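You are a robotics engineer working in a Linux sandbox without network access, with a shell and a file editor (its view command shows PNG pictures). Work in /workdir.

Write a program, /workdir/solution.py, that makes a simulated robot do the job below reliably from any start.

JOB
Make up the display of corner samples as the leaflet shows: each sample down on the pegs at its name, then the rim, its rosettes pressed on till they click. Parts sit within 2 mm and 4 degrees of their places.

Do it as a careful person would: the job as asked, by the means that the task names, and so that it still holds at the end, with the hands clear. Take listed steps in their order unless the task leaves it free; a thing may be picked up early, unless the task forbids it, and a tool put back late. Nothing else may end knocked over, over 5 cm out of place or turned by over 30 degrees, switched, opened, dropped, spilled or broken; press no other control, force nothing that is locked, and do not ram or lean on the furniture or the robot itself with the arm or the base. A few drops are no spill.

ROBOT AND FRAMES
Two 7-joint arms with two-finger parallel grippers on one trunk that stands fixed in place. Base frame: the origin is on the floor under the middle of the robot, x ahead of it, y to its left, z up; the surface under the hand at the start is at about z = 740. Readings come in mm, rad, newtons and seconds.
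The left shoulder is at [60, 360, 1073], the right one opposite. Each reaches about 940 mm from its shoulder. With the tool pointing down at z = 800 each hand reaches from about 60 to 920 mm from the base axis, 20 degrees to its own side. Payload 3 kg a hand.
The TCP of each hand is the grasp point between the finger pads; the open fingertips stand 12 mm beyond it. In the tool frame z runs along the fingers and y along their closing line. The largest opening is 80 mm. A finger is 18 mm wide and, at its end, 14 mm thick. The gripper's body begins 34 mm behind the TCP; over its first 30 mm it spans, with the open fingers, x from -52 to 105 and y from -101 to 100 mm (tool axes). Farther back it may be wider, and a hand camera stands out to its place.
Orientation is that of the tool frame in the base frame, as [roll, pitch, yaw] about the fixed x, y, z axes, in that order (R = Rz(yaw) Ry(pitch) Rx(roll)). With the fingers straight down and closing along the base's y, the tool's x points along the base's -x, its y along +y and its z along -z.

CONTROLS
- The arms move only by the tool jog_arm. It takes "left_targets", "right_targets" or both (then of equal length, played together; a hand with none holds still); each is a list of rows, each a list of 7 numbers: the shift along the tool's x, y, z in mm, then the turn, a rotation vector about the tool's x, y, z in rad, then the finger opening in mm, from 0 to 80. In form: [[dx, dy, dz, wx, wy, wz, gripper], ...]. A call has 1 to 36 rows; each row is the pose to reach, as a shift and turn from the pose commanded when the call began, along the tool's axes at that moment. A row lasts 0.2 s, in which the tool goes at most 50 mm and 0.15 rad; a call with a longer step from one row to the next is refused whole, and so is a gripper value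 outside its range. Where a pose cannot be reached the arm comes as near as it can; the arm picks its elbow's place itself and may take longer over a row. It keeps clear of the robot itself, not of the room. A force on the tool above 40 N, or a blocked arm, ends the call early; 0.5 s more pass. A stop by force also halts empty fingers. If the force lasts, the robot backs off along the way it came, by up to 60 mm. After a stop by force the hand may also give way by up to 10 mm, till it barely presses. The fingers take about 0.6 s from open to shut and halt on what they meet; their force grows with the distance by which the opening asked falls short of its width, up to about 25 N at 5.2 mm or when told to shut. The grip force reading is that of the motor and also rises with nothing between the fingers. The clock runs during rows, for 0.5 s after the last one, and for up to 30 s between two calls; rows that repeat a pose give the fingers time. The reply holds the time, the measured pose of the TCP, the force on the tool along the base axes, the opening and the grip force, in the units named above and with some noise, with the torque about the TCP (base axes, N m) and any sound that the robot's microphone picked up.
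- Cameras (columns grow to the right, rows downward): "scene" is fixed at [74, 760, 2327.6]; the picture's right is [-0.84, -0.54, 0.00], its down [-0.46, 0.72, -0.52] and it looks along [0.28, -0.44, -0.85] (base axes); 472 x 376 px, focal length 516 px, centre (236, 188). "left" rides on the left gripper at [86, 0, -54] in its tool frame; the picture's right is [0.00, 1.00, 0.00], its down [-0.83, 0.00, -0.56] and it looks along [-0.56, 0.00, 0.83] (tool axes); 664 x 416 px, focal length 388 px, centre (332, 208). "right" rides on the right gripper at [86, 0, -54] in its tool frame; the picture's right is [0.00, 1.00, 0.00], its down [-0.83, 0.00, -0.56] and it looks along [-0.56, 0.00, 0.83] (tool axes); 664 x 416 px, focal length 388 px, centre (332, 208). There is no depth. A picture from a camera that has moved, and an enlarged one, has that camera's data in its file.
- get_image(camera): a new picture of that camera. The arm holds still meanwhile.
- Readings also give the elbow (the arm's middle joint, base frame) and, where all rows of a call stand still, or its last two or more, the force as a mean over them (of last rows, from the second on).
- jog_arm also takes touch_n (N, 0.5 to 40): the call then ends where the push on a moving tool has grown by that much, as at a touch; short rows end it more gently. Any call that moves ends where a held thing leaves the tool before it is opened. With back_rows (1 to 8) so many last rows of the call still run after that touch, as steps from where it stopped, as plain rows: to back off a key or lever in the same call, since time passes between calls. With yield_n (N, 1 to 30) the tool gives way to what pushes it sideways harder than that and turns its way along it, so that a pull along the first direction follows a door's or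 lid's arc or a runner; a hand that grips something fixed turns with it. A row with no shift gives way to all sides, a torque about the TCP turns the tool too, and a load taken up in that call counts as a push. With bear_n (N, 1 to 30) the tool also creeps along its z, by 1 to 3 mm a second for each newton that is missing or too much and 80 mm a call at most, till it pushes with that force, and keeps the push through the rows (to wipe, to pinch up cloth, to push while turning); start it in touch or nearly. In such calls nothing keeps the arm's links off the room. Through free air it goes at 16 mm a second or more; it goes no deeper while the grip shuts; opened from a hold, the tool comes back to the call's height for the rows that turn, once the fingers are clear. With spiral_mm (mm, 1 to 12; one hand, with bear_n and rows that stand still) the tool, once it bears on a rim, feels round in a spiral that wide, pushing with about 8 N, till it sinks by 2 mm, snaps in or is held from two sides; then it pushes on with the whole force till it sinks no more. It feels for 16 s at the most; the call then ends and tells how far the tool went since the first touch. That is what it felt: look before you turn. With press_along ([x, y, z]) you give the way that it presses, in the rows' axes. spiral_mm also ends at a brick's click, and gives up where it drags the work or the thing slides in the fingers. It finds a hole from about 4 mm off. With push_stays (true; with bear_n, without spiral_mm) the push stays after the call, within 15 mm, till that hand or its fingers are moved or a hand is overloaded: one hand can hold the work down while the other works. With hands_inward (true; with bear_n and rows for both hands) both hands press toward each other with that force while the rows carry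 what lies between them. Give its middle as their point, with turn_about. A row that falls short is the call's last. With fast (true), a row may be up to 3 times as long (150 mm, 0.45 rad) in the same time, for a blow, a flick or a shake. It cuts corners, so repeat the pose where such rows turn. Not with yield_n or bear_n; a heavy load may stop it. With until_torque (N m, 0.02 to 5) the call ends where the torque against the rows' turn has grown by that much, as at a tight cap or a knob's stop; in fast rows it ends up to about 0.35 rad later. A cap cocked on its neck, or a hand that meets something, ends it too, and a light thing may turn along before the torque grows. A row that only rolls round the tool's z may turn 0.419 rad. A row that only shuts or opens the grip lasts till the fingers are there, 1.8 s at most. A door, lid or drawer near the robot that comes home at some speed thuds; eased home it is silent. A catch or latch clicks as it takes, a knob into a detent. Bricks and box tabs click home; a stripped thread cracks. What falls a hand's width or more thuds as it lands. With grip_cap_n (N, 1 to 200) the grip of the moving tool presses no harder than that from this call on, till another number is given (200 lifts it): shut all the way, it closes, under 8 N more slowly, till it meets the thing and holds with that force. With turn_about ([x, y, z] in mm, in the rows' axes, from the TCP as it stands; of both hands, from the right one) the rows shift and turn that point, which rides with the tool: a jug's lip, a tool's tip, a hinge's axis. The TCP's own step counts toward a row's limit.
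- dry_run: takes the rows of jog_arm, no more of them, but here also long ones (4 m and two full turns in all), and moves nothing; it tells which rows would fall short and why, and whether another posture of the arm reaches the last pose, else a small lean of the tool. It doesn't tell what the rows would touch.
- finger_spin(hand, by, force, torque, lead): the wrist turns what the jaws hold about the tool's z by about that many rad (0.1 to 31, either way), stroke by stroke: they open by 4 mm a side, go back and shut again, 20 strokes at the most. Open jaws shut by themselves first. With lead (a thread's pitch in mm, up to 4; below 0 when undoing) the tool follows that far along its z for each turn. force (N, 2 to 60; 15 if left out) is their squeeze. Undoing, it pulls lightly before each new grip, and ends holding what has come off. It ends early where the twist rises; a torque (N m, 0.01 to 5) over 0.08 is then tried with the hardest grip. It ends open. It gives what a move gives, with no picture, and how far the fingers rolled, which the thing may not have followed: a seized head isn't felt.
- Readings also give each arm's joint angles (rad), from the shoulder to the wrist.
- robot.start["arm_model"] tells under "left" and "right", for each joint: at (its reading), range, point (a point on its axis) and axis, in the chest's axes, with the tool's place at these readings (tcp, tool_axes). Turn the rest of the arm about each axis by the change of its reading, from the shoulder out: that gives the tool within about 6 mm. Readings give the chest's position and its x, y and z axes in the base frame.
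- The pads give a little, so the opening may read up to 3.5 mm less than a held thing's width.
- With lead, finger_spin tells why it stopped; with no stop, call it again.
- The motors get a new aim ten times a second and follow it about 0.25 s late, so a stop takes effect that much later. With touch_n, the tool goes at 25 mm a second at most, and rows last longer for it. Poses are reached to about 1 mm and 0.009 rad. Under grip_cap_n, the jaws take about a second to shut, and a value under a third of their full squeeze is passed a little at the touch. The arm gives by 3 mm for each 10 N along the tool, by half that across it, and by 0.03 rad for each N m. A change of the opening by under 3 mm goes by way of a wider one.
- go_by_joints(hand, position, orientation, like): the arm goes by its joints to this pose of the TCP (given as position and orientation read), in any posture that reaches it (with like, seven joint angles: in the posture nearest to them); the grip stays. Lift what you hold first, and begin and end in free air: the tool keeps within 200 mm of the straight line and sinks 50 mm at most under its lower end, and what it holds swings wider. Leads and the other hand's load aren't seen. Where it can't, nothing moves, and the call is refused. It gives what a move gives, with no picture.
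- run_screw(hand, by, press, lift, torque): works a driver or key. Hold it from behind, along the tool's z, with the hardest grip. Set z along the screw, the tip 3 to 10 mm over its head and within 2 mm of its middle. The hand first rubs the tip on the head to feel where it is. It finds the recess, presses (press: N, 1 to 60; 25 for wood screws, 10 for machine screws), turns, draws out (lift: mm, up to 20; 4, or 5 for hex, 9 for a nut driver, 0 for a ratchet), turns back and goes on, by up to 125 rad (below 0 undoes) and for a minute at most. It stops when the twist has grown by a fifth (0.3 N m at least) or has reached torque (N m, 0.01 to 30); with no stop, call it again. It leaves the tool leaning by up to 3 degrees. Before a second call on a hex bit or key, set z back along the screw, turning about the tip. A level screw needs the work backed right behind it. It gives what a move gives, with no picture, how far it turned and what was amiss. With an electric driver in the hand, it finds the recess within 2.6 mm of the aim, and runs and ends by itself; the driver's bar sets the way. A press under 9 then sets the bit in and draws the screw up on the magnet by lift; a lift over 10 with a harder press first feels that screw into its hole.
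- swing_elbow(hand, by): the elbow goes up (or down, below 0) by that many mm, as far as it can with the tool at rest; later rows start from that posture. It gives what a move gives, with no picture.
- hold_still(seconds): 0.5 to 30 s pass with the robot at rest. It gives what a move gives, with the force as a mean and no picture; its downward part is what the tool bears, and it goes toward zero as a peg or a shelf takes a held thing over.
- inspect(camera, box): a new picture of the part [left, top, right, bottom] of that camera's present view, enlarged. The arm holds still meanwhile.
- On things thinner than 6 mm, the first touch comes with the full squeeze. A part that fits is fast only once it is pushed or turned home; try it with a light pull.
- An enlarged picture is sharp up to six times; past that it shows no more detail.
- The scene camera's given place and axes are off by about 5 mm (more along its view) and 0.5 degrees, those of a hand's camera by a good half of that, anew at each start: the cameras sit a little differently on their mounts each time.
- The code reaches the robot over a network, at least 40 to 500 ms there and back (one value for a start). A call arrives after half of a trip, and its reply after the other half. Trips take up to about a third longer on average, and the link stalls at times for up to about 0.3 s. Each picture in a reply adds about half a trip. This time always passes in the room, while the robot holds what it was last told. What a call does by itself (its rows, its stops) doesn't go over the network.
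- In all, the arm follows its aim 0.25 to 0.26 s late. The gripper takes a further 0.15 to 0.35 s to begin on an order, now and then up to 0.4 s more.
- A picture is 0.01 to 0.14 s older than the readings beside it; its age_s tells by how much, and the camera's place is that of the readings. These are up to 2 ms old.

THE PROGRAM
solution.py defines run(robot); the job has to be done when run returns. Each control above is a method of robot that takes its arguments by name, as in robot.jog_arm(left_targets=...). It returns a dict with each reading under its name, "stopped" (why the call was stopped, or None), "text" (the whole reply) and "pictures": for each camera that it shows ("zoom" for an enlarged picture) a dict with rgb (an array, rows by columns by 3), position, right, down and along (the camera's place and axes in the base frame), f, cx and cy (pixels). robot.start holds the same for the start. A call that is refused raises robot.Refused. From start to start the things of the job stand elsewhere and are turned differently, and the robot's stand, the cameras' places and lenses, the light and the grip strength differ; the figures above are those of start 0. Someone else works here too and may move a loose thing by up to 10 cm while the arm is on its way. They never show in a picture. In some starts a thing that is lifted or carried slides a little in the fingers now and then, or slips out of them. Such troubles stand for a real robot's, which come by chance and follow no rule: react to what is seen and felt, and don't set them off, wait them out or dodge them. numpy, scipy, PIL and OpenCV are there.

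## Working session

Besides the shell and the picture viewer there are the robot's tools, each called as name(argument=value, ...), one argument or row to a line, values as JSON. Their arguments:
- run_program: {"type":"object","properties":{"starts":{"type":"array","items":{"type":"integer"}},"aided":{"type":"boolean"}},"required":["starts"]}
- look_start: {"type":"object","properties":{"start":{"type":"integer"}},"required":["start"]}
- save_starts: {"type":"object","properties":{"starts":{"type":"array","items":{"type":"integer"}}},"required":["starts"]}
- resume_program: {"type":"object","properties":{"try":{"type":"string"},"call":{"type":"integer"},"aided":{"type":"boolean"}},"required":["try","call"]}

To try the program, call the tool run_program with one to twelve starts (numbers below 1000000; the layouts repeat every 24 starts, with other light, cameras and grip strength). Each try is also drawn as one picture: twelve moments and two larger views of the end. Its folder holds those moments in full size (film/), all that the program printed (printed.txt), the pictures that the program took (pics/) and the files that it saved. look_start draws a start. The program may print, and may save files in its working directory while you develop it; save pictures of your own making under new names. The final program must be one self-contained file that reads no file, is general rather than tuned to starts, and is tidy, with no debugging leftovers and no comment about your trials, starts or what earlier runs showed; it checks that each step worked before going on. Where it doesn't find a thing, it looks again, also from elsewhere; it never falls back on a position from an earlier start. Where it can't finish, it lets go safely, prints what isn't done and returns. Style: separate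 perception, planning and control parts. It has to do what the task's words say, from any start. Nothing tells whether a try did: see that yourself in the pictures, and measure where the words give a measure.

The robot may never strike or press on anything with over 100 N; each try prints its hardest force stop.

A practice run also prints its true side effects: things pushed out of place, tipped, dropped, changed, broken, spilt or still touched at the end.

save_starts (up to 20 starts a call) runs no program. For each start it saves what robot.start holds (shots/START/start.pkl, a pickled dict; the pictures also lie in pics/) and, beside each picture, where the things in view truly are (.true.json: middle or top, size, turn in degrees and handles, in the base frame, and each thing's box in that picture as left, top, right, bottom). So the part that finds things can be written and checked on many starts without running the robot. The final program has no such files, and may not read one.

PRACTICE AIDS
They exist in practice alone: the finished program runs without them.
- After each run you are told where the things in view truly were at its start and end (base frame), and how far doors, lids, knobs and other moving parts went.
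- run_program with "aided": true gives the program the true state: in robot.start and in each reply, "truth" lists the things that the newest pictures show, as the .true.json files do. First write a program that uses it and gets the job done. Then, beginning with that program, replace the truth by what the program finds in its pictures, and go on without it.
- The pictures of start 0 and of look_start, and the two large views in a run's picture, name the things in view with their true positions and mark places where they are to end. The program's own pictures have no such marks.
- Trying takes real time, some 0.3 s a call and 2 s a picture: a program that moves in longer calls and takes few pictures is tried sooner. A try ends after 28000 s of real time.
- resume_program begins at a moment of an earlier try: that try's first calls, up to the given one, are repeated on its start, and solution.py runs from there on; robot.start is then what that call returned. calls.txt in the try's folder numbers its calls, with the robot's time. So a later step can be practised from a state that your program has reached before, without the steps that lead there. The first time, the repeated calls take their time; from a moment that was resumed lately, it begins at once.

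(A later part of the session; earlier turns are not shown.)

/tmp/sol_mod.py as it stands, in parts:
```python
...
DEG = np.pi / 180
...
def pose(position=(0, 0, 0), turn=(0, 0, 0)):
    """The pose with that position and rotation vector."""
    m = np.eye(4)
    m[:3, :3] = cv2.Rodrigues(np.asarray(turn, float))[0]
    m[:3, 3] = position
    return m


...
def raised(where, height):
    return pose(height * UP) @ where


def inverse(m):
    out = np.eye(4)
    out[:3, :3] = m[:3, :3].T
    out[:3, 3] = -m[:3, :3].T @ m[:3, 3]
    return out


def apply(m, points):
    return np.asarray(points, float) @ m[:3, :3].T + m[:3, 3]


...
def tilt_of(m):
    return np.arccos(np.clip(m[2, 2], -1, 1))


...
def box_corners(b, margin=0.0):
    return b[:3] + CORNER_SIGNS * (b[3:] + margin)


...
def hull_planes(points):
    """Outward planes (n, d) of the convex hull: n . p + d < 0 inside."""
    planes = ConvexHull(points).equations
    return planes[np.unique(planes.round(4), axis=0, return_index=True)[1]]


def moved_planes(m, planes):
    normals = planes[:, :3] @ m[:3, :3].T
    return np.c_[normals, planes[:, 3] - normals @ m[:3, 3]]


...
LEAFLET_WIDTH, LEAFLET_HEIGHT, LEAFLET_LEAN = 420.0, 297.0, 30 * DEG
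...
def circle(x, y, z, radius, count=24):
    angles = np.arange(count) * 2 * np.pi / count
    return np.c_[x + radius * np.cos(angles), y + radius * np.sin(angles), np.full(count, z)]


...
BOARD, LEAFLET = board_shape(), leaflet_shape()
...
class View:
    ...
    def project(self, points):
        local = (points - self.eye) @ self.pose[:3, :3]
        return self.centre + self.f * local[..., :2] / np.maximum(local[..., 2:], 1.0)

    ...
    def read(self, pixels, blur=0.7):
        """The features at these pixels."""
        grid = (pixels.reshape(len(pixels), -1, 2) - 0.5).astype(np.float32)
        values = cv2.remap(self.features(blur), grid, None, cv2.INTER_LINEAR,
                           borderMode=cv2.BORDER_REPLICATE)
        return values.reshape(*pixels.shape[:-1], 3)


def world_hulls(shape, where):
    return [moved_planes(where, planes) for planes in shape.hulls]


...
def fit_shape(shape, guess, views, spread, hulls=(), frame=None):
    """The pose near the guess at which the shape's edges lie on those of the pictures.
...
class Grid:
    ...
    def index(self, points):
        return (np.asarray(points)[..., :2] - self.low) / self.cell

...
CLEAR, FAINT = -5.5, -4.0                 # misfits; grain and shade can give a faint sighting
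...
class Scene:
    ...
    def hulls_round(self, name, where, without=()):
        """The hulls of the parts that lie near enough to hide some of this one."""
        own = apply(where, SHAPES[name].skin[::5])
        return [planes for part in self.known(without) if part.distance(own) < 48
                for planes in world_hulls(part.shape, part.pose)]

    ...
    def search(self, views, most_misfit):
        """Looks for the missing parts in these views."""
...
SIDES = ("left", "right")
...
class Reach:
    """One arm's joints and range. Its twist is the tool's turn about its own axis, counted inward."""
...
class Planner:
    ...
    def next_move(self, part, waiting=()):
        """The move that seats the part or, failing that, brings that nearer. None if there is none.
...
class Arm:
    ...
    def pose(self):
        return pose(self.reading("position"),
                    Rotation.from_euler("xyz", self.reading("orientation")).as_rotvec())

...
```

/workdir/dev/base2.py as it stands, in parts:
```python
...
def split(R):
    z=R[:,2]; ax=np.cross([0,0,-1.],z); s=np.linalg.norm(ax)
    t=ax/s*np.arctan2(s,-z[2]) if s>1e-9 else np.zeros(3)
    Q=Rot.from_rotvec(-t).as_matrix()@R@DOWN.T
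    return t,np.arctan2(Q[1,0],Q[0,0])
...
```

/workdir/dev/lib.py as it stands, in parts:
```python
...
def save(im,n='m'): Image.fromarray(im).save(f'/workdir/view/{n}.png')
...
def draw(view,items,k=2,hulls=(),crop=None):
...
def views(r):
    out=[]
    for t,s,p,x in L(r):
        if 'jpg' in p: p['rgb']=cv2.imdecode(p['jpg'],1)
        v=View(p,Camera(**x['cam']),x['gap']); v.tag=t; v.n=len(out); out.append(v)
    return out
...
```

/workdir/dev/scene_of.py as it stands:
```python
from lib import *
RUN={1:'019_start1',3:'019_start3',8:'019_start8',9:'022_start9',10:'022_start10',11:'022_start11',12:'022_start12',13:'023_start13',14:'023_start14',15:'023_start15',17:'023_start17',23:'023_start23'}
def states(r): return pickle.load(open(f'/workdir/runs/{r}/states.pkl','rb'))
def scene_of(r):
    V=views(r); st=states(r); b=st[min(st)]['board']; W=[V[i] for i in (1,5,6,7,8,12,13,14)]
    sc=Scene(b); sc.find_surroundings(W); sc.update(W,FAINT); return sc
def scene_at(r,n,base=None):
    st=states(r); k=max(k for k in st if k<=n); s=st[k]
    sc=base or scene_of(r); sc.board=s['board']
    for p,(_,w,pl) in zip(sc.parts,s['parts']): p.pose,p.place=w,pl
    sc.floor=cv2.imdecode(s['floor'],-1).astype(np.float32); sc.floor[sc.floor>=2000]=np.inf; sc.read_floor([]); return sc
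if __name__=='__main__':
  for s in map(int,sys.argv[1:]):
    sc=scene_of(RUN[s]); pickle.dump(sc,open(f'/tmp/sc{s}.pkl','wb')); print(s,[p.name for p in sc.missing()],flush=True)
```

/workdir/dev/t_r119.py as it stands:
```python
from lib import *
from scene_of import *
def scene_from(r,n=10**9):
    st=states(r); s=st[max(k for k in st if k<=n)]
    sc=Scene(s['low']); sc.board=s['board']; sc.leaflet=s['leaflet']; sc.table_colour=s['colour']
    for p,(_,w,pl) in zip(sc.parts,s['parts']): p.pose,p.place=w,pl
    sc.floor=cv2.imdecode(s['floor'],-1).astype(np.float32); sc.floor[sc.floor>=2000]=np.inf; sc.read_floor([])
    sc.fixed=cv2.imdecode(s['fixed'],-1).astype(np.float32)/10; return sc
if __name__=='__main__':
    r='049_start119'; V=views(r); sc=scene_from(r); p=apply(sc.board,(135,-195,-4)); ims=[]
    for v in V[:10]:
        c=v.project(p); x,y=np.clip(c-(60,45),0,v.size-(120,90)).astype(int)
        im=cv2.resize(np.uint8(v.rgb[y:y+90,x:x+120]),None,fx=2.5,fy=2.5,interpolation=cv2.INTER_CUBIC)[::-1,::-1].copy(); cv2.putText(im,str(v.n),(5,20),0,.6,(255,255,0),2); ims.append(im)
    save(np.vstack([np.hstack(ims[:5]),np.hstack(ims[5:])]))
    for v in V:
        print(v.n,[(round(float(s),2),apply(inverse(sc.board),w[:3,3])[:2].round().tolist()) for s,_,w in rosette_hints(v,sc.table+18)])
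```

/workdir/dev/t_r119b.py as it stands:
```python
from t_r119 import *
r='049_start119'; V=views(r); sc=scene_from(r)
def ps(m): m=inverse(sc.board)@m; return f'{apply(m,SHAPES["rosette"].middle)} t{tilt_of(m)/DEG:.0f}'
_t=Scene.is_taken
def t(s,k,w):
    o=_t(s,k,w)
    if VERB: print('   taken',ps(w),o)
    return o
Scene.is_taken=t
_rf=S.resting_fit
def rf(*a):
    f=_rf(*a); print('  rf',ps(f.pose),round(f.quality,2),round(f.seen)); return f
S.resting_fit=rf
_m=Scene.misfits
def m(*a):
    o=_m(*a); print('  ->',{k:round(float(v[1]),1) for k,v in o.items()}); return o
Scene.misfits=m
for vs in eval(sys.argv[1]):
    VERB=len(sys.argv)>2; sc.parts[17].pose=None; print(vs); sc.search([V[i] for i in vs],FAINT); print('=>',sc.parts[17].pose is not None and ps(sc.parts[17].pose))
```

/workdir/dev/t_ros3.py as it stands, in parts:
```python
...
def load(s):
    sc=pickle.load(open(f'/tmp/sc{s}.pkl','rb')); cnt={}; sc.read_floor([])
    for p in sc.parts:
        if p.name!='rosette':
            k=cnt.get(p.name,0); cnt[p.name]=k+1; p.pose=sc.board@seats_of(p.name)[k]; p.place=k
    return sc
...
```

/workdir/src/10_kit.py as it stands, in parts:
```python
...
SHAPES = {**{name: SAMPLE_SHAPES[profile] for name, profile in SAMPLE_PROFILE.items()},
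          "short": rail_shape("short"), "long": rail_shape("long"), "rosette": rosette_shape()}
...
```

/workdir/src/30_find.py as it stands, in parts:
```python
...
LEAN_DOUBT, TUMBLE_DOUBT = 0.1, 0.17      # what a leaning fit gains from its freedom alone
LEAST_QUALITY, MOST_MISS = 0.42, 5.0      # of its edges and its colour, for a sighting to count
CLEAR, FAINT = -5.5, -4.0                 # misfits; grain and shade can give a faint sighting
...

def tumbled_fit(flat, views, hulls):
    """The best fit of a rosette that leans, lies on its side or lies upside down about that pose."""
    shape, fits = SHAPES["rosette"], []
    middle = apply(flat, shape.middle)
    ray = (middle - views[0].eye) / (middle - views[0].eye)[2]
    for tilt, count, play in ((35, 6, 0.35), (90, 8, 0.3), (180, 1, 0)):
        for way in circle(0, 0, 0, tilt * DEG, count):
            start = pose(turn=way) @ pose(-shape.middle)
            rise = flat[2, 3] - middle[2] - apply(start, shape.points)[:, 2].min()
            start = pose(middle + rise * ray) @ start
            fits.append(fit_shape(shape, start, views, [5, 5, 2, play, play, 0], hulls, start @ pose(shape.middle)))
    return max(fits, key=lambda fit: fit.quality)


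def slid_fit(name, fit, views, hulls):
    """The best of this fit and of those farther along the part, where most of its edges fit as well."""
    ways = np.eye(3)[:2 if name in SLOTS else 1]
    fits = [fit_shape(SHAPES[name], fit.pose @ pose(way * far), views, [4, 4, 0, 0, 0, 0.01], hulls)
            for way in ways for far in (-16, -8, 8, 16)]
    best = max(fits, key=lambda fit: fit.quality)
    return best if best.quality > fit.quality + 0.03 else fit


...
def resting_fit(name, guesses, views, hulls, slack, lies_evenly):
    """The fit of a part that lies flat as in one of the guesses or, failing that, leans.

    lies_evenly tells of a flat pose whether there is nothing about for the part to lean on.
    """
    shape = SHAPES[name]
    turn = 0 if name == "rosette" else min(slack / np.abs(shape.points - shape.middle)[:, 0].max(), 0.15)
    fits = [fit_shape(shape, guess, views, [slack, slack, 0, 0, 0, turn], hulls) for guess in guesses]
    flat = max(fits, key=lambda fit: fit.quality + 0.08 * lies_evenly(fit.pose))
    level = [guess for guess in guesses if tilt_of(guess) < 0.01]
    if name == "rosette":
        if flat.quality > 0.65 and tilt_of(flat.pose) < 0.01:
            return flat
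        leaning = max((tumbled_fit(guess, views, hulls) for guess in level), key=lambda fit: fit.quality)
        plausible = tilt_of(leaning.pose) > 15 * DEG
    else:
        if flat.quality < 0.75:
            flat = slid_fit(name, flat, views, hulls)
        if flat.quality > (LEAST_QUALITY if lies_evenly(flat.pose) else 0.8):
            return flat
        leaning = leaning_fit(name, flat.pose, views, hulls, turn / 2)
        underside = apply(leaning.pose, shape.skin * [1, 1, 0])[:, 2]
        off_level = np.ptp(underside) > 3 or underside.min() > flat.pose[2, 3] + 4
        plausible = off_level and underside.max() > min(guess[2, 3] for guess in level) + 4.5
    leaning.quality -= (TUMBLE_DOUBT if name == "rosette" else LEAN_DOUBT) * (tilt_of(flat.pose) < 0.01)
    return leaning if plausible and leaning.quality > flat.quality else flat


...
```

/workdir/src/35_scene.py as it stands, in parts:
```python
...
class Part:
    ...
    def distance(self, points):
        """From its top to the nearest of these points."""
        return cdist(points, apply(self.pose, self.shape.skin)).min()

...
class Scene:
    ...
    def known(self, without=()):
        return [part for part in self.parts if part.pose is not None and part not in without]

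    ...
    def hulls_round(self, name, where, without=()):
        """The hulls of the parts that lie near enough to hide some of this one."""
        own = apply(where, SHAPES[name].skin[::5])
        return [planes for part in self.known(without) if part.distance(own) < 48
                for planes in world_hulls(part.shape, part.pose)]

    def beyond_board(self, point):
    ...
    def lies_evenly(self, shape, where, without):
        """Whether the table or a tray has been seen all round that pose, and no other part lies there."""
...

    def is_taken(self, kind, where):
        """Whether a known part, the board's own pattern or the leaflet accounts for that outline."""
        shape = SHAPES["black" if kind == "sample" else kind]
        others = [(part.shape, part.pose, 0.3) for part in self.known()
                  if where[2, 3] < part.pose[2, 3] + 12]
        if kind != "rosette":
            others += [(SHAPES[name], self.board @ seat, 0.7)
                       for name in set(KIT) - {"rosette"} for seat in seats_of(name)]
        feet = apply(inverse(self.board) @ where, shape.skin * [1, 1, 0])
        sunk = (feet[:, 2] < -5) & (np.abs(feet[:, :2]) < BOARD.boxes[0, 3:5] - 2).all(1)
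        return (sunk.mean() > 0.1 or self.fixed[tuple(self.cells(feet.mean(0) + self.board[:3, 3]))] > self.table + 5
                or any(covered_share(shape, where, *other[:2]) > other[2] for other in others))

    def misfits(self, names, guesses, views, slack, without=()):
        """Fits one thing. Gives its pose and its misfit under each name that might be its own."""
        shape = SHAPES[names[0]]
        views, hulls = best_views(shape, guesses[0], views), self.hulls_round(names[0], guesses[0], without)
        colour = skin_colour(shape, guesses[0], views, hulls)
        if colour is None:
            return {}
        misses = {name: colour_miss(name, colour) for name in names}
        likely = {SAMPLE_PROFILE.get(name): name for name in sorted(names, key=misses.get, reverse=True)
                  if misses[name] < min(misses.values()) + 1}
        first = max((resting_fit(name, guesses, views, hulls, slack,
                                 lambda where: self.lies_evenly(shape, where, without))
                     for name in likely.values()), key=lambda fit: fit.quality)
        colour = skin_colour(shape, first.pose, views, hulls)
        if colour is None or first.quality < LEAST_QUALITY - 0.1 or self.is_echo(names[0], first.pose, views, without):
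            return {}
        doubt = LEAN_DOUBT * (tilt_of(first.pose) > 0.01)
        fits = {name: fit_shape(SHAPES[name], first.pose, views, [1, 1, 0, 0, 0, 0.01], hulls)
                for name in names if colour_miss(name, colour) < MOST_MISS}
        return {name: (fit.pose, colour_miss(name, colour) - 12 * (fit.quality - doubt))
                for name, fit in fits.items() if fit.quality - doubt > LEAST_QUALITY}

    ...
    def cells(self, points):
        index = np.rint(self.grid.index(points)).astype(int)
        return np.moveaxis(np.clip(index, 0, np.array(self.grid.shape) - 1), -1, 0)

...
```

```bash
cd /workdir; sed -n '/^def slab_shape/,/^def /p' src/10_kit.py; sed -n '/^def board_shape/,/^def /p' src/10_kit.py | head -12; python3 - <<'E'
p='src/35_scene.py'; s=open(p).read()
def rep(a,b):
    global s
    assert s.count(a)==1,a
    s=s.replace(a,b)
rep('''        others = [(part.shape, part.pose, 0.3) for part in self.known()
                  if where[2, 3] < part.pose[2, 3] + 12]
''','''        small = kind == "rosette"       # a rough place may then overlap much of what it lies against
        others = [(part.shape, part.pose, 0.6 if small and part.name != kind else 0.3) for part in self.known()
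                  if where[2, 3] < part.pose[2, 3] + 12]
''')
rep('''        if kind != "rosette":
            others += [''','''        if not small:
            others += [''')
rep('''        return (sunk.mean() > 0.1 or self.fixed[tuple(self.cells(feet.mean(0) + self.board[:3, 3]))] > self.table + 5
''','''        return (sunk.mean() > (0.5 if small else 0.1)
                or self.fixed[tuple(self.cells(feet.mean(0) + self.board[:3, 3]))] > self.table + 5
''')
rep('''        doubt = LEAN_DOUBT * (tilt_of(first.pose) > 0.01)
''','''        doubt = LEAN_DOUBT * (tilt_of(first.pose) > 0.01) + GILT_DOUBT * self.is_on_gilt(names[0], first.pose)
''')
rep('''    def is_taken(self, kind, where):''','''    def is_on_gilt(self, name, where):
        """Whether a rosette at that pose might be a mere gleam on the gold sample."""
        return name == "rosette" and any(part.name == "gold" and part.distance([apply(where, SHAPES[name].middle)]) < 22
                                         for part in self.known())

    def is_taken(self, kind, where):''')
open(p,'w').write(s)
p='src/30_find.py'; s=open(p).read()
rep('''LEAST_QUALITY, MOST_MISS''' + ''' = 0.42''','''GILT_DOUBT = 0.12                         # and a rosette's fit from the gleams on gilt
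LEAST_QUALITY, MOST_MISS = 0.42''')
open(p,'w').write(s)
E
dev/py t_r119b.py "[(0,1),(2,3),(3,5),(2,6),(4,6),(7,8,9),(10,13),(11,14),(12,15),(9,)]"
```

```text
def slab_shape():
    """The upper edges of the board and of its felt, and its posts and pegs."""
    shape = Shape(3.0)
    for inset, z in ((0.4, -0.5), (RAIL_WIDTH, 0)):
        corners = (BOARD.boxes[0, 3:5] - inset) * [(1, 1), (-1, 1), (-1, -1), (1, -1)]
        shape.add_print(np.c_[corners, np.full(4, z)])
    for x, y, _, radius, _, half in BOARD.boxes[1:]:
        shape.add_loft([circle(x, y, 2 * half - drop, radius - inset, 12)
                        for drop, inset in ((2 * half, 0), (2, 0), (0, 1.3))])
    return shape.done()


def assembly(members):
def board_shape():
    """Its edges are the printed outlines, less the stretches that labels and pegs cover."""
    pins = [(x, y, POST_HEIGHT) for x, y in POSTS]
    pins += [apply(slot, peg) for slot in SLOTS.values()
             for peg in ((PEG_AT, 9, PEG_HEIGHT), (9, PEG_AT, PEG_HEIGHT))]
    slab = box((-POST_X - 11, POST_X + 11), (-POST_Y - 11, POST_Y + 11), (-BOARD_THICKNESS, 0))
    shape = Shape(4.0, [slab] + [box((x - 3, x + 3), (y - 3, y + 3), (0, z)) for x, y, z in pins])
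    w = LEG_WIDTH
    lines = [((0, 2), (0, 83)), ((w, 22), (w, 52)), ((w, 70), (w, 83)), ((2, LEG), (16, LEG)),
             ((2, 0), (9, 0)), ((68, 0), (83, 0)), ((70, w), (83, w)), ((LEG, 2), (LEG, 16))]
    for slot in SLOTS.values():
        for line in lines:
(0, 1)
  rf [ 138.39 -187.39   -8.5 ] t0 0.46 189
  -> {'rosette': -4.8}
  rf [-15.59 -38.48  36.56] t97 0.41 97
  -> {'rosette': -1.2}
=> [ 138.38 -187.41   -8.5 ] t0
(2, 3)
  rf [ 137.31 -184.39    2.5 ] t0 0.6 116
  -> {'rosette': -6.5}
=> [ 137.29 -184.37    2.5 ] t0
(3, 5)
  rf [ 139.23 -183.33   -7.34] t108 0.54 160
  -> {'rosette': -5.7}
=> False
(2, 6)
  rf [ 137.35 -186.15   -5.77] t70 0.46 155
  -> {'rosette': -5.3}
  rf [  20.82 -142.13   13.  ] t0 0.32 174
  -> {}
  rf [ 118.02 -120.27   26.  ] t0 0.28 255
  -> {}
=> False
(4, 6)
  rf [ 137.28 -189.18   -3.29] t91 0.55 187
  -> {'rosette': -5.8}
  rf [  21.99 -143.26   13.  ] t0 0.44 89
  -> {'rosette': -1.2}
  rf [ 117.97 -118.46   20.  ] t0 0.24 239
  -> {}
=> [ 137.29 -189.23   -3.29] t91
(7, 8, 9)
  rf [ 137.27 -188.83   -3.92] t93 0.61 87
  -> {'rosette': -7.4}
  rf [10.97 81.61 20.  ] t0 0.43 142
  -> {}
  rf [14.35 85.85 23.61] t99 0.59 111
  -> {'rosette': -3.4}
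  rf [111.24  90.03  26.  ] t0 0.36 144
  -> {}
  rf [-21.43  -4.    20.  ] t0 0.3 202
  -> {}
  rf [110.63 104.27  20.  ] t0 0.37 78
  -> {}
  rf [-153.75 -410.46    4.25] t90 0.35 140
  -> {'rosette': -2.7}
=> [ 137.27 -188.86   -3.92] t93
(10, 13)
  rf [124.12 170.31  20.  ] t0 0.37 266
  -> {}
  rf [14.59 90.72 13.  ] t0 0.46 170
  -> {}
  rf [-112.91    1.04   13.  ] t0 0.29 138
  -> {}
  rf [-72.18  43.89  13.  ] t0 0.42 138
  -> {'rosette': -1.3}
=> False
(11, 14)
  rf [-148.16  182.28   -8.5 ] t0 0.18 57
  -> {}
  -> {}
  rf [12.97 89.17 22.26] t75 0.45 214
  -> {}
  rf [17.21 97.97 33.02] t74 0.45 217
  -> {}
  rf [103.21  86.78  26.  ] t0 0.48 274
  -> {}
=> False
(12, 15)
  rf [125.36 167.69  28.96] t58 0.63 110
  -> {'rosette': -7.2}
  rf [-112.82   -1.      6.  ] t0 0.51 26
  -> {}
  rf [17.45 88.31 20.  ] t0 0.44 243
  -> {}
  rf [ -11.27 -139.23   34.51] t98 0.42 53
  -> {'rosette': -3.6}
  rf [ -11.46 -148.09   17.44] t81 0.53 47
  -> {}
  rf [-106.78   32.66   13.  ] t0 0.45 118
  -> {'rosette': -1.5}
  rf [-23.29   2.1   20.  ] t0 0.28 236
  -> {}
=> False
(9,)
  rf [10.97 81.61 20.  ] t0 0.43 142
  -> {}
  rf [14.35 85.85 23.61] t99 0.59 111
  -> {'rosette': -3.4}
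  rf [-22.97  -4.61  20.  ] t0 0.35 128
  -> {}
  rf [-153.75 -410.46    4.25] t90 0.35 140
  -> {'rosette': -2.7}
=> False
```

```bash
cd /workdir; for r in runs/03[6-9]_* runs/04[0125]_*; do [ -f $r/printed.txt ] && echo "$(basename $r) ros$(grep -c 'rosette slipped' $r/printed.txt) rail$(grep -c 'rail slipped' $r/printed.txt) smp$(grep -c 'sample slipped' $r/printed.txt) $(tail -1 $r/printed.txt | cut -c1-8)"; done | grep -v "ros0 rail0 smp0 The" | tr '\n' '|'; ls -d runs/03[6-9]_* runs/04[0125]_* | wc -l; cat > dev/t_r119c.py <<'E'
from t_r119 import *
r='049_start119'; V=views(r); sc=scene_from(r); p=sc.parts[17]; sh=SHAPES['rosette']
p.pose=sc.board@pose((137.3,-188.2,-4),(np.pi/2,0,0))@pose(-sh.middle)
H=sc.hulls_round('rosette',p.pose,[p]); H2=H+[moved_planes(sc.board,hull_planes(box_corners(BOARD.boxes[0])))]
for vs in [(0,1),(2,3),(3,5),(2,6),(4,6),(5,6),(4,5,6)]:
    o=[]
    for h in (H,H2):
        f=fit_shape(sh,p.pose,[V[i] for i in vs],[2,2,2,.1,.1,0],h,p.pose@pose(sh.middle)); o+=[apply(inverse(sc.board)@f.pose,sh.middle),round(f.quality,2)]
    print(vs,*o)
ST=pickle.load(open('/workdir/shots/0/start.pkl','rb')); pl=Planner(sc,{h:Reach(h,ST) for h in SIDES})
print('leaflet',(inverse(sc.board)@sc.leaflet)[:3,3],LEAFLET_WIDTH)
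t=time.time(); m=pl.next_move(p); print(m and (m.pick.side,m.pick.tool,m.pick.cost,m.pick.opening),time.time()-t)
f=fit_shape(sh,p.pose,V[4:7],[2,2,2,.1,.1,0],H2,p.pose@pose(sh.middle)); ims=[]
for v in V[1:7]:
    c=(v.size-v.project(p.middle))*4; x,y=np.clip(c-110,0,None).astype(int); ims.append(draw(v,[(sh,f.pose)],4,H2)[y:y+220,x:x+220])
save(np.hstack(ims))
E
dev/py t_r119c.py
```

```text
036_start35 ros0 rail0 smp0 Not done|037_start35 ros0 rail0 smp0 Not done|038_start24 ros0 rail0 smp0 Not done|038_start40 ros1 rail0 smp2 The disp|038_start44 ros0 rail0 smp1 Not done|039_start48 ros1 rail0 smp3 The disp|039_start49 ros0 rail0 smp0 Not done|040_start28 ros0 rail0 smp3 The disp|040_start31 ros0 rail0 smp0 Not done|040_start46 ros0 rail0 smp1 The disp|041_start34 ros0 rail1 smp1 The disp|041_start38 ros0 rail1 smp0 The disp|041_start47 ros0 rail1 smp0 The disp|041_start55 ros1 rail0 smp1 The disp|042_start101 ros0 rail0 smp1 The disp|042_start108 ros0 rail1 smp2 The disp|042_start109 ros1 rail1 smp2 The disp|042_start110 ros0 rail1 smp0 The disp|045_start114 ros0 rail2 smp0 The disp|045_start117 ros0 rail2 smp3 Not done|045_start119 ros1 rail1 smp1 Not done|045_start120 ros0 rail0 smp0 Not done|045_start121 ros0 rail0 smp3 The disp|045_start122 ros0 rail0 smp0 Not done|045_start123 ros0 rail0 smp1 The disp|51
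(0, 1) [ 137.41 -188.35   -3.46] 0.64 [ 137.41 -188.35   -3.46] 0.64
(2, 3) [ 138.3  -188.87   -3.65] 0.6 [ 138.3  -188.87   -3.65] 0.6
(3, 5) [ 137.68 -189.     -3.71] 0.68 [ 137.68 -189.     -3.71] 0.68
(2, 6) [ 137.3  -188.89   -4.48] 0.71 [ 137.3  -188.89   -4.48] 0.71
(4, 6) [ 137.32 -189.22   -3.37] 0.72 [ 137.32 -189.22   -3.37] 0.72
(5, 6) [ 137.33 -189.23   -3.34] 0.73 [ 137.33 -189.23   -3.34] 0.73
(4, 5, 6) [ 137.36 -189.19   -3.35] 0.72 [ 137.36 -189.19   -3.35] 0.72
leaflet [203.66  51.09 -14.5 ] 420.0
('right', array([[   0.  ,   -1.  ,   -0.  ,  792.22],
       [  -0.96,   -0.  ,    0.29, -162.8 ],
       [  -0.29,    0.  ,   -0.96,  754.25],
       [   0.  ,    0.  ,    0.  ,    1.  ]]), np.float64(21.291666666666668), 33) 0.8129827976226807
```

View /workdir/view/m.png

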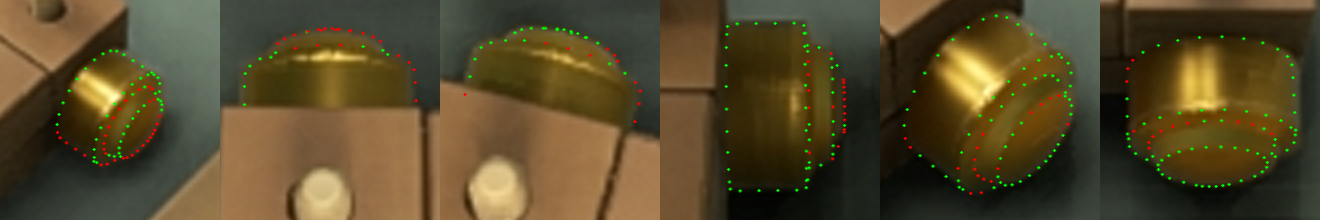

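```bash
cd /workdir; cp -r src /tmp/src_bak7; python3 - <<'E'
def rep(a,b):
    global s
    assert s.count(a)==1,a
    s=s.replace(a,b)
p='src/35_scene.py'; s=open(p).read()
rep('''        """The hulls of the parts that lie near enough to hide some of this one."""
        own = apply(where, SHAPES[name].skin[::5])
        return [planes for part in self.known(without) if part.distance(own) < 48
                for planes in world_hulls(part.shape, part.pose)]
''','''        """The hulls of the board and of the parts that lie near enough to hide some of this one."""
        own = apply(where, SHAPES[name].skin[::5])
        board = hull_planes(apply(raised(self.board, -1), box_corners(BOARD.boxes[0])))
        return [board] + [planes for part in self.known(without) if part.distance(own) < 48
                          for planes in world_hulls(part.shape, part.pose)]
''')
open(p,'w').write(s)
p='src/30_find.py'; s=open(p).read()
old=s[s.index("def tumbled_fit("):s.index("def slid_fit(")]
rep(old,'''def merit(shape, fit, hulls):
    """A fit's quality, less a share for how deep it would stick in one of these hulls."""
    points = apply(fit.pose, shape.points)
    depth = max(-(points @ planes[:, :3].T + planes[:, 3]).max(1).min() for planes in hulls)
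    return fit.quality - 0.05 * max(depth - 2, 0)


def tumbled_fit(flats, views, hulls):
    """The best fit of a rosette that leans, lies on its side or lies upside down about one of these poses."""
    shape, fits = SHAPES["rosette"], []

    def fit_from(start, shift, play):
        return fit_shape(shape, start, views, [shift, shift, 2, play, play, 0], hulls, start @ pose(shape.middle))

    for flat in flats:
        middle = apply(flat, shape.middle)
        ray = (middle - views[0].eye) / (middle - views[0].eye)[2]
        for tilt, count, play in ((35, 6, 0.35), (90, 8, 0.3), (180, 1, 0)):
            for way in circle(0, 0, 0, tilt * DEG, count):
                start = pose(turn=way) @ pose(-shape.middle)
                rise = flat[2, 3] - middle[2] - apply(start, shape.points)[:, 2].min()
                fits.append(fit_from(pose(middle + rise * ray) @ start, 5, play))
    fits.sort(key=lambda fit: -merit(shape, fit, hulls))
    fits += [fit_from(fit.pose, 3, 0.25) for fit in fits[:4] if tilt_of(fit.pose) < 179 * DEG]
    return max(fits, key=lambda fit: merit(shape, fit, hulls))


''')
old=s[s.index("    flat = max(fits, key=lambda fit: fit.quality + 0.08"):s.index("        plausible = tilt_of(leaning.pose) > 15 * DEG")]
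rep(old,'''    for fit in fits if name == "rosette" else ():
        fit.quality = merit(shape, fit, hulls)
    flat = max(fits, key=lambda fit: fit.quality + 0.08 * lies_evenly(fit.pose))
    level = [guess for guess in guesses if tilt_of(guess) < 0.01]
    if name == "rosette":
        if flat.quality > 0.65 and tilt_of(flat.pose) < 0.01:
            return flat
        leaning = tumbled_fit(level, views, hulls)
        leaning.quality = merit(shape, leaning, hulls)
''')
open(p,'w').write(s)
E
sed -i 's/print(vs); sc.search/print(vs,end=" "); sc.search/; s/f=_rf(\*a); print(/f=_rf(*a); VERB and print(/; s/o=_m(\*a); print(/o=_m(*a); VERB and print(/' dev/t_r119b.py
time dev/py t_r119b.py "[(0,1),(2,3),(3,5),(2,6),(4,6),(7,8,9),(10,13),(11,14),(12,15),(9,),(1,),(5,)]"; ls dev | tr '\n' ' '
```

```text
(0, 1) => [ 137.5  -188.3    -3.55] t97
(2, 3) => [ 137.29 -184.37    2.5 ] t0
(3, 5) => False
(2, 6) => False
(4, 6) => [ 137.29 -189.23   -3.29] t91
(7, 8, 9) => [ 137.27 -188.86   -3.92] t93
(10, 13) => False
(11, 14) => False
(12, 15) => False
(9,) => False
(1,) => [ 139.19 -187.21   -5.61] t96
(5,) => [ 138.91 -187.7    -6.05] t89
ba.py ba2.py base.py base2.py cal0.pkl cals.pkl dbg.py e1.py e2.py e3.py e4.py e5.py e6.py ed.py geo.py ih.py lib.py mk.sh mos.py mosaic.py mv.sh only_survey.py pl.sh prof.py py q3.py q6.py restore.py restore2.py ros.sh scene_of.py t2.py t_board.py t_col.py t_cost.py t_fit.py t_hint.py t_hm.py t_ih.py t_ik.py t_ik2.py t_lab.py t_leaf.py t_maps.py t_p.py t_peg.py t_plan.py t_q.py t_r105.py t_r119.py t_r119b.py t_r119c.py t_rail.py t_ros.py t_ros2.py t_ros3.py t_ros4.py t_ros5.py t_ros6.py t_ros7.py t_ros8.py t_ros9.py t_rv.py t_rv2.py t_scene.py t_slab.py t_surv.py t_sw.py t_tilt.py t_tq.py t_trk.py t_v.py t_w.py t_w120.py t_wall.py t_wall2.py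 t_wall3.py t_wall4.py t_wall5.py tr.sh truth.py x1.py x10.py x11.py x12.py x13.py x14.py x15.py x2.py x3.py x4.py x40.py x41.py x5.py x6.py x7.py x8.py x9.py xbase.py 
real	0m41.328s
user	0m41.190s
sys	0m0.116s
```

```bash
cd /workdir; python3 - <<'E'
def rep(a,b):
    global s
    assert s.count(a)==1,a
    s=s.replace(a,b)
p='src/30_find.py'; s=open(p).read()
old=s[s.index("def merit("):s.index("def tumbled_fit(")]
rep(old,'''def merit(shape, fit, hulls):
    """A fit's quality, less a part for how much of the shape's core would stick in these hulls."""
    core = apply(fit.pose, shape.middle + 0.72 * (shape.points - shape.middle))
    inside = [(core @ planes[:, :3].T + planes[:, 3]).max(1) < 0 for planes in hulls]
    return fit.quality - 0.7 * np.any(inside, axis=0).mean()


''')
open(p,'w').write(s)
E
dev/py t_r119b.py "[(0,1),(2,3),(3,5),(2,6)]" v | grep -v "taken.* t0"; cat dev/ros.sh; head -c 1500 dev/t_ros9.py
```

```text
  rf [ 137.74 -188.25   -3.55] t97 0.47 160
  -> {'rosette': -5.4}
   taken [ 137.5  -188.3    -3.55] t97 False
  rf [-15.59 -38.48  36.56] t97 0.41 97
  -> {'rosette': -1.2}
   taken [-15.67 -38.47  36.56] t97 False
=> [ 137.5  -188.3    -3.55] t97
  rf [ 137.92 -188.44   -8.5 ] t0 0.53 115
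  -> {'rosette': -6.6}
=> [ 137.91 -188.43   -8.5 ] t0
  rf [ 129.35 -193.72   13.  ] t0 0.32 266
  -> {}
=> False
  rf [ 137.68 -193.94    6.  ] t0 0.39 258
  -> {}
  rf [  29.02 -149.95   20.  ] t0 0.32 279
  -> {}
  rf [ 118.02 -120.27   26.  ] t0 0.28 255
  -> {}
=> False
export OMP_NUM_THREADS=1; cd /workdir/dev; python3 -c "import lib"; (python3 t_ros3.py $(seq 0 11) > /tmp/a.txt 2>&1 & sleep 2; python3 t_ros3.py $(seq 12 23) > /tmp/b.txt 2>&1; wait); cat /tmp/a.txt /tmp/b.txt | sed -E 's/ +/ /g; s/\[ /[/g; s/\. /,/g; s/\.\]/]/g; s/ t0//g; s/ sw-?0//g; s/ r0.0//g; s/ a0//g' | grep '\['
from t_ros3 import *
for s,p in ((1,(880,-313)),(6,(875,-349)),(17,(879,-209)),(11,(915,174)),(3,(889,-308)),(16,(898,128)),(20,(884,-282))):
    sc=load(s); part=min(sc.known(),key=lambda q:np.linalg.norm(q.middle[:2]-p))
    for q in sc.parts[16:]:
        if q is not part and q.pose is not None and (s!=3): q.pose=None
    room=Room(sc,[part],True); res=[]
    for lean in np.arange(-28,58,4)*DEG:
      h=2.7+11.5*np.cos(lean)+9*abs(np.sin(lean))
      for yaw in np.arange(-180,180,10)*DEG:
        for sw in (0,13,-13,26,-26):
          for ah in (0,3,-3,6,-6):
            t=part.pose@flat_pose(0,0,0,yaw-yaw_of(part.pose))@tool_pose((ah,sw,h),0,(0,lean,0))
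            sp=max(r.spare(t) for r in R.values())
            if sp<3: continue
            op=min(27+2*abs(sw),80)
            f=room.overlap(t,finger_points(op,op-21 if sw else 0),1)+1.2; hd=room.overlap(t,HAND,2)+1
            res.append((round(float(max(f,hd)),1),round(lean/DEG),round(yaw/DEG),sw,ah,round(float(sp)),round(float(f),1),round(float(hd),1)))
    for ahs in ((0,),(3,-3),(6,-6)): print(s,sorted(r for r in res if r[4] in ahs)[:3])
```

```bash
cd /workdir; python3 - <<'E'
def rep(a,b):
    global s
    assert s.count(a)==1,a
    s=s.replace(a,b)
p='src/35_scene.py'; s=open(p).read()
rep("0.6 if small and part.name != kind else 0.3","0.85 if small and part.name != kind else 0.3")
rep("sunk.mean() > (0.5 if small else 0.1)","sunk.mean() > (0.85 if small else 0.1)")
open(p,'w').write(s)
E
dev/py t_r119b.py "[(0,1),(2,3),(3,5),(2,6),(4,6),(7,8,9),(10,13),(11,14),(12,15),(9,),(6,),(5,)]"; cat dev/t_surv.py | head -30; cat dev/t_ros8.py | head -20
```

```text
(0, 1) => [ 137.5  -188.3    -3.55] t97
(2, 3) => [ 137.91 -188.43   -8.5 ] t0
(3, 5) => False
(2, 6) => False
(4, 6) => [ 137.29 -189.23   -3.29] t91
(7, 8, 9) => [ 137.27 -188.86   -3.92] t93
(10, 13) => False
(11, 14) => False
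(12, 15) => False
(9,) => False
(6,) => [ 137.3  -188.56   -5.44] t90
(5,) => [ 138.91 -187.7    -6.05] t89
from scene_of import *
_n=Scene.name_sightings; OUT=[]
def ns(self,wanted,found):
    _n(self,wanted,found)
    for p in wanted:
        for names in found:
            if p.name in names and names[p.name][0] is p.pose:
                m=names[p.name][1]-min(c for _,c in names.values())
                if m>0: OUT.append((p.name,min(names,key=lambda n:names[n][1]),round(m,1)))
Scene.name_sightings=ns
for r in sys.argv[1:]:
    OUT.clear(); t0=time.time(); sc=scene_of(r); st=states(r); old=st[min(st)]['parts']
    bad=[n for n,w,_ in old if w is not None and not any(p.name==n and p.pose is not None and np.linalg.norm(p.middle-apply(w,p.shape.middle))<5 for p in sc.parts)]
    print(r,round(time.time()-t0),'missing',[p.name for p in sc.missing()],'was',[n for n,w,_ in old if w is None],'differs',bad,OUT,flush=True)
from t_ros4 import *
import t_ros4
def cyl(r,z0,z1,dz): return np.vstack([circle(0,0,z,r,16) for z in np.arange(z0,z1+1,dz)])
H2=np.vstack([HAND[HAND[:,2]>-104.9],surface_points([box((-27,27),(-102,102),(-135,-105))],20),cyl(48,-300,-105,15)])
t_ros4.HAND=H2
def setleaf(sc,m):
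    depth, along, _ = np.moveaxis(apply(inverse(m), sc.grid.points(sc.table)), -1, 0)
    height = np.minimum(depth / np.tan(LEAFLET_LEAN), LEAFLET_HEIGHT * np.cos(LEAFLET_LEAN))
    sc.fixed=np.where(sc.fixed>1400,sc.fixed,np.where((depth > 0) & (abs(along) < LEAFLET_WIDTH / 2 + 1),sc.table + height, 0)).astype('f')
A=np.arange(-28,50,4)
for s in map(int,sys.argv[1:]):
    sc=load(s); clean(sc); g=sc.ground; sc.ground=np.where(g>sc.table+11.5,sc.table+6+(g-sc.table-12)*.5,g)
    for part in sorted(sc.known(sc.parts[:16]),key=lambda p:p.middle[0]):
        if part.pose is None: continue
        loc=apply(inverse(sc.leaflet),part.middle)
        if loc[0]<30 or abs(loc[1])>280: part.pose=None; continue
        print(s,f'{part.middle[:2].round()} d{loc[0]:.0f} a{abs(loc[1])-210:.0f}',end=' ')
        for back in (0,15,30):
            setleaf(sc,sc.leaflet@pose((back,0,0))); r=search(sc,part,[0],[0,-12,12,-24,24],[0],A); print(back,r and r[:3]+r[4:5]+r[6:],end=' ')
        setleaf(sc,sc.leaflet); print(flush=True); part.pose=None
```

```bash
cd /workdir; dev/py t_r119b.py "[(3,5),(2,6)]" v | head -32
```

```text
(3, 5)    taken [ 209.87 -262.71   -8.5 ] t0 True
   taken [ 199.01 -263.52    2.5 ] t0 True
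   taken [ 130.09 -192.53    6.  ] t0 False
   taken [ 126.4  -196.55   13.  ] t0 False
   taken [ 122.71 -200.57   20.  ] t0 False
   taken [ 119.55 -204.01   26.  ] t0 False
   taken [ 137.73 -184.2    -8.5 ] t0 False
   taken [ 131.93 -190.51    2.5 ] t0 False
  rf [ 129.35 -193.72   13.  ] t0 0.32 266
  -> {}
   taken [ 135.82 -186.02    6.  ] t0 False
   taken [ 135.05 -183.72   13.  ] t0 False
   taken [ 134.29 -181.43   20.  ] t0 False
   taken [ 133.64 -179.46   26.  ] t0 False
   taken [ 137.4  -190.77   -8.5 ] t0 False
   taken [ 136.2  -187.16    2.5 ] t0 False
=> False
(2, 6)    taken [ 138.38 -192.23    6.  ] t0 False
   taken [ 138.22 -195.15   13.  ] t0 False
   taken [ 138.06 -198.08   20.  ] t0 False
   taken [ 137.92 -200.58   26.  ] t0 False
   taken [ 138.71 -186.18   -8.5 ] t0 False
   taken [ 138.46 -190.77    2.5 ] t0 False
  rf [ 137.68 -193.94    6.  ] t0 0.39 258
  -> {}
   taken [ 206.07 -264.07   -8.5 ] t0 True
   taken [ 201.71 -263.91    2.5 ] t0 True
   taken [ 136.85 -187.27    6.  ] t0 False
   taken [ 136.81 -184.82   13.  ] t0 False
   taken [ 136.77 -182.37   20.  ] t0 False
   taken [ 136.73 -180.27   26.  ] t0 False
   taken [ 136.94 -192.34   -8.5 ] t0 False
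```

```bash
cd /workdir; cat > /tmp/d.py <<'E'
exec(open('/workdir/dev/t_r119b.py').read().split('for vs in eval')[0])
VERB=False
_f=S.fit_shape; R=[]
def f(sh,g,vs,sp,h=(),fr=None):
    o=_f(sh,g,vs,sp,h,fr); R.append((merit(sh,o,h),o.quality,ps(g),ps(o.pose),(inverse(sc.board)@g)[:3,2],[v.n for v in vs])); return o
S.fit_shape=f
sc.parts[17].pose=None; sc.search([V[3],V[5]],FAINT)
for r in sorted(R,key=lambda r:-r[0])[:5]: print(r)
for r in R:
    if r[4][1]<-.9 and r[2].endswith('t90'): print('S',r)
E
cp /tmp/d.py dev/t_d.py; dev/py t_d.py | sed 's/np.float64//g; s/array//g'
```

```text
((0.4831814410236809), (0.5951814410236809), '[ 137.77 -186.84   -1.9 ] t22', '[ 137.79 -186.91   -2.02] t22', ([-0.18,  0.33,  0.93]), [3, 5])
((0.46693574768806034), (0.46693574768806034), '[ 128.11 -195.83   12.78] t76', '[ 127.69 -195.56   12.59] t75', ([-0.5 , -0.83,  0.25]), [3, 5])
((0.46648317004371476), (0.5761498367103814), '[ 137.21 -182.84   -3.75] t35', '[ 137.77 -186.84   -1.9 ] t22', ([0.  , 0.57, 0.82]), [3, 5])
((0.4640994535682154), (0.4640994535682154), '[ 126.17 -194.8    17.35] t90', '[ 128.11 -195.83   12.78] t76', ([-0.71, -0.71,  0.  ]), [3, 5])
((0.435623606636577), (0.435623606636577), '[ 129.95 -193.04   10.51] t82', '[ 130.02 -193.     10.5 ] t82', ([-0.99, -0.08,  0.14]), [3, 5])
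S ((0.36646910418821854), (0.36646910418821854), '[ 129.77 -190.96   10.35] t90', '[ 128.17 -191.29   10.7 ] t107', ([-0., -1.,  0.]), [3, 5])
S ((0.40901096706513723), (0.40901096706513723), '[ 126.17 -194.8    17.35] t90', '[ 124.85 -193.72   16.35] t75', ([-0., -1.,  0.]), [3, 5])
S ((0.32134022902425124), (0.32134022902425124), '[ 122.57 -198.63   24.35] t90', '[ 123.29 -200.74   21.86] t96', ([-0., -1.,  0.]), [3, 5])
S ((0.37209048521126936), (0.37209048521126936), '[ 119.5  -201.9    30.35] t90', '[ 120.83 -203.51   24.92] t78', ([-0., -1.,  0.]), [3, 5])
S ((0.36492607314514), (0.5165927398118066), '[ 137.26 -182.95   -4.15] t90', '[ 135.68 -183.65   -1.51] t76', ([-0., -1.,  0.]), [3, 5])
S ((0.3787112814432508), (0.3787112814432508), '[ 131.58 -189.03    6.85] t90', '[ 134.8  -190.4     4.03] t73', ([-0., -1.,  0.]), [3, 5])
```

```bash
cd /workdir; sed -n '/^def apply/,/^def inverse/p;/^def circle/,/^def /p' src/00_head.py src/10_kit.py | head -30; python3 - <<'E'
def rep(a,b):
    global s
    assert s.count(a)==1,a
    s=s.replace(a,b)
p='src/30_find.py'; s=open(p).read()
old=s[s.index("def merit("):s.index("def slid_fit(")]
rep(old,'''def stuck_share(shape, where, hulls):
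    """How much of the shape's core would stick in these hulls at that pose, or at each of several."""
    core = apply(where, shape.middle + 0.72 * (shape.points[::3] - shape.middle))
    return np.any([(core @ planes[:, :3].T + planes[:, 3]).max(-1) < 0 for planes in hulls], axis=0).mean(-1)


def rosette_fit(start, views, hulls, shift, play):
    """The fit of a rosette from the nearest free spot to that pose. One that sticks in something is worth less."""
    shape = SHAPES["rosette"]
    starts = [start] + [pose(way) @ start for far in (3.5, 7) for way in circle(0, 0, 0, far, 8)]
    if stuck_share(shape, start, hulls):
        start = min(starts, key=lambda start: stuck_share(shape, start, hulls))
    spread = [shift, shift, 2 * bool(play), play, play, 0]
    fit = fit_shape(shape, start, views, spread, hulls, start @ pose(shape.middle) if play else None)
    fit.quality -= 0.7 * stuck_share(shape, fit.pose, hulls)
    return fit


def tumbled_fit(flats, views, hulls):
    """The best fit of a rosette that leans, lies on its side or lies upside down about one of these poses."""
    shape, fits = SHAPES["rosette"], []
    for flat in flats:
        middle = apply(flat, shape.middle)
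        ray = (middle - views[0].eye) / (middle - views[0].eye)[2]
        for tilt, count, play in ((35, 6, 0.35), (90, 8, 0.3), (180, 1, 1e-4)):
            for way in circle(0, 0, 0, tilt * DEG, count):
                start = pose(turn=way) @ pose(-shape.middle)
                rise = flat[2, 3] - middle[2] - apply(start, shape.points)[:, 2].min()
                fits.append(rosette_fit(pose(middle + rise * ray) @ start, views, hulls, 5, play))
    fits.sort(key=lambda fit: -fit.quality)
    fits += [rosette_fit(fit.pose, views, hulls, 3, 0.25) for fit in fits[:4] if tilt_of(fit.pose) < 179 * DEG]
    return max(fits, key=lambda fit: fit.quality)


''')
old=s[s.index("    turn = 0 if name == \"rosette\" else min(slack"):s.index("        plausible = tilt_of(leaning.pose) > 15 * DEG")]
rep(old,'''    turn = min(slack / np.abs(shape.points - shape.middle)[:, 0].max(), 0.15)
    fits = [rosette_fit(guess, views, hulls, slack, 0) if name == "rosette"
            else fit_shape(shape, guess, views, [slack, slack, 0, 0, 0, turn], hulls) for guess in guesses]
    flat = max(fits, key=lambda fit: fit.quality + 0.08 * lies_evenly(fit.pose))
    level = [guess for guess in guesses if tilt_of(guess) < 0.01]
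    if name == "rosette":
        if flat.quality > 0.65 and tilt_of(flat.pose) < 0.01:
            return flat
        leaning = tumbled_fit(level, views, hulls)
''')
rep('''at that pose, or at each of several."""''','''at that pose."""''')
rep('''.max(-1) < 0 for planes in hulls], axis=0).mean(-1)''','''.max(1) < 0 for planes in hulls], axis=0).mean()''')
rep('''    starts = [start] + [pose(way) @ start for far in (3.5, 7) for way in circle(0, 0, 0, far, 8)]
    if stuck_share(shape, start, hulls):
        start = min(starts, key=lambda start: stuck_share(shape, start, hulls))
''','''    if stuck_share(shape, start, hulls):
        starts = [start] + [pose(way) @ start for far in (3.5, 7) for way in circle(0, 0, 0, far, 8)]
        start = min(starts, key=lambda other: stuck_share(shape, other, hulls))
''')
open(p,'w').write(s)
E
sed -i 's/merit(sh,o,h)/o.quality/' dev/t_d.py
time dev/py t_r119b.py "[(0,1),(2,3),(3,5),(2,6),(4,6),(7,8,9),(10,13),(11,14),(12,15),(9,),(6,),(5,)]"
```

```text
def apply(m, points):
    return np.asarray(points, float) @ m[:3, :3].T + m[:3, 3]


def turn_of(m):
    return Rotation.from_matrix(m[:3, :3]).as_rotvec()


def yaw_of(m):
    return np.arctan2(m[1, 0], m[0, 0])


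def tilt_of(m):
    return np.arccos(np.clip(m[2, 2], -1, 1))


def nearest_angle(angle, to):
    return to + (angle - to + np.pi) % (2 * np.pi) - np.pi


def box(x, y, z):
    """The six numbers (middle, half sizes) of the box with these spans."""
    spans = np.sort(np.array([x, y, z], float))
    return np.r_[spans.mean(1), np.diff(spans)[:, 0] / 2]


CORNER_SIGNS = np.array([[i, j, k] for i in (-1, 1) for j in (-1, 1) for k in (-1, 1)], float)


def box_corners(b, margin=0.0):
(0, 1) => [ 137.09 -188.38   -2.97] t98
(2, 3) => [ 137.91 -188.43   -8.5 ] t0
(3, 5) => [ 137.68 -188.95   -3.81] t89
(2, 6) => [ 137.28 -188.88   -4.52] t90
(4, 6) => [ 137.29 -189.23   -3.29] t91
(7, 8, 9) => [ 137.27 -188.86   -3.92] t93
(10, 13) => False
(11, 14) => False
(12, 15) => False
(9,) => False
(6,) => [ 137.3  -188.56   -5.44] t90
(5,) => [ 138.91 -187.7    -6.05] t89
real	0m55.671s
user	0m53.203s
sys	0m0.191s
```

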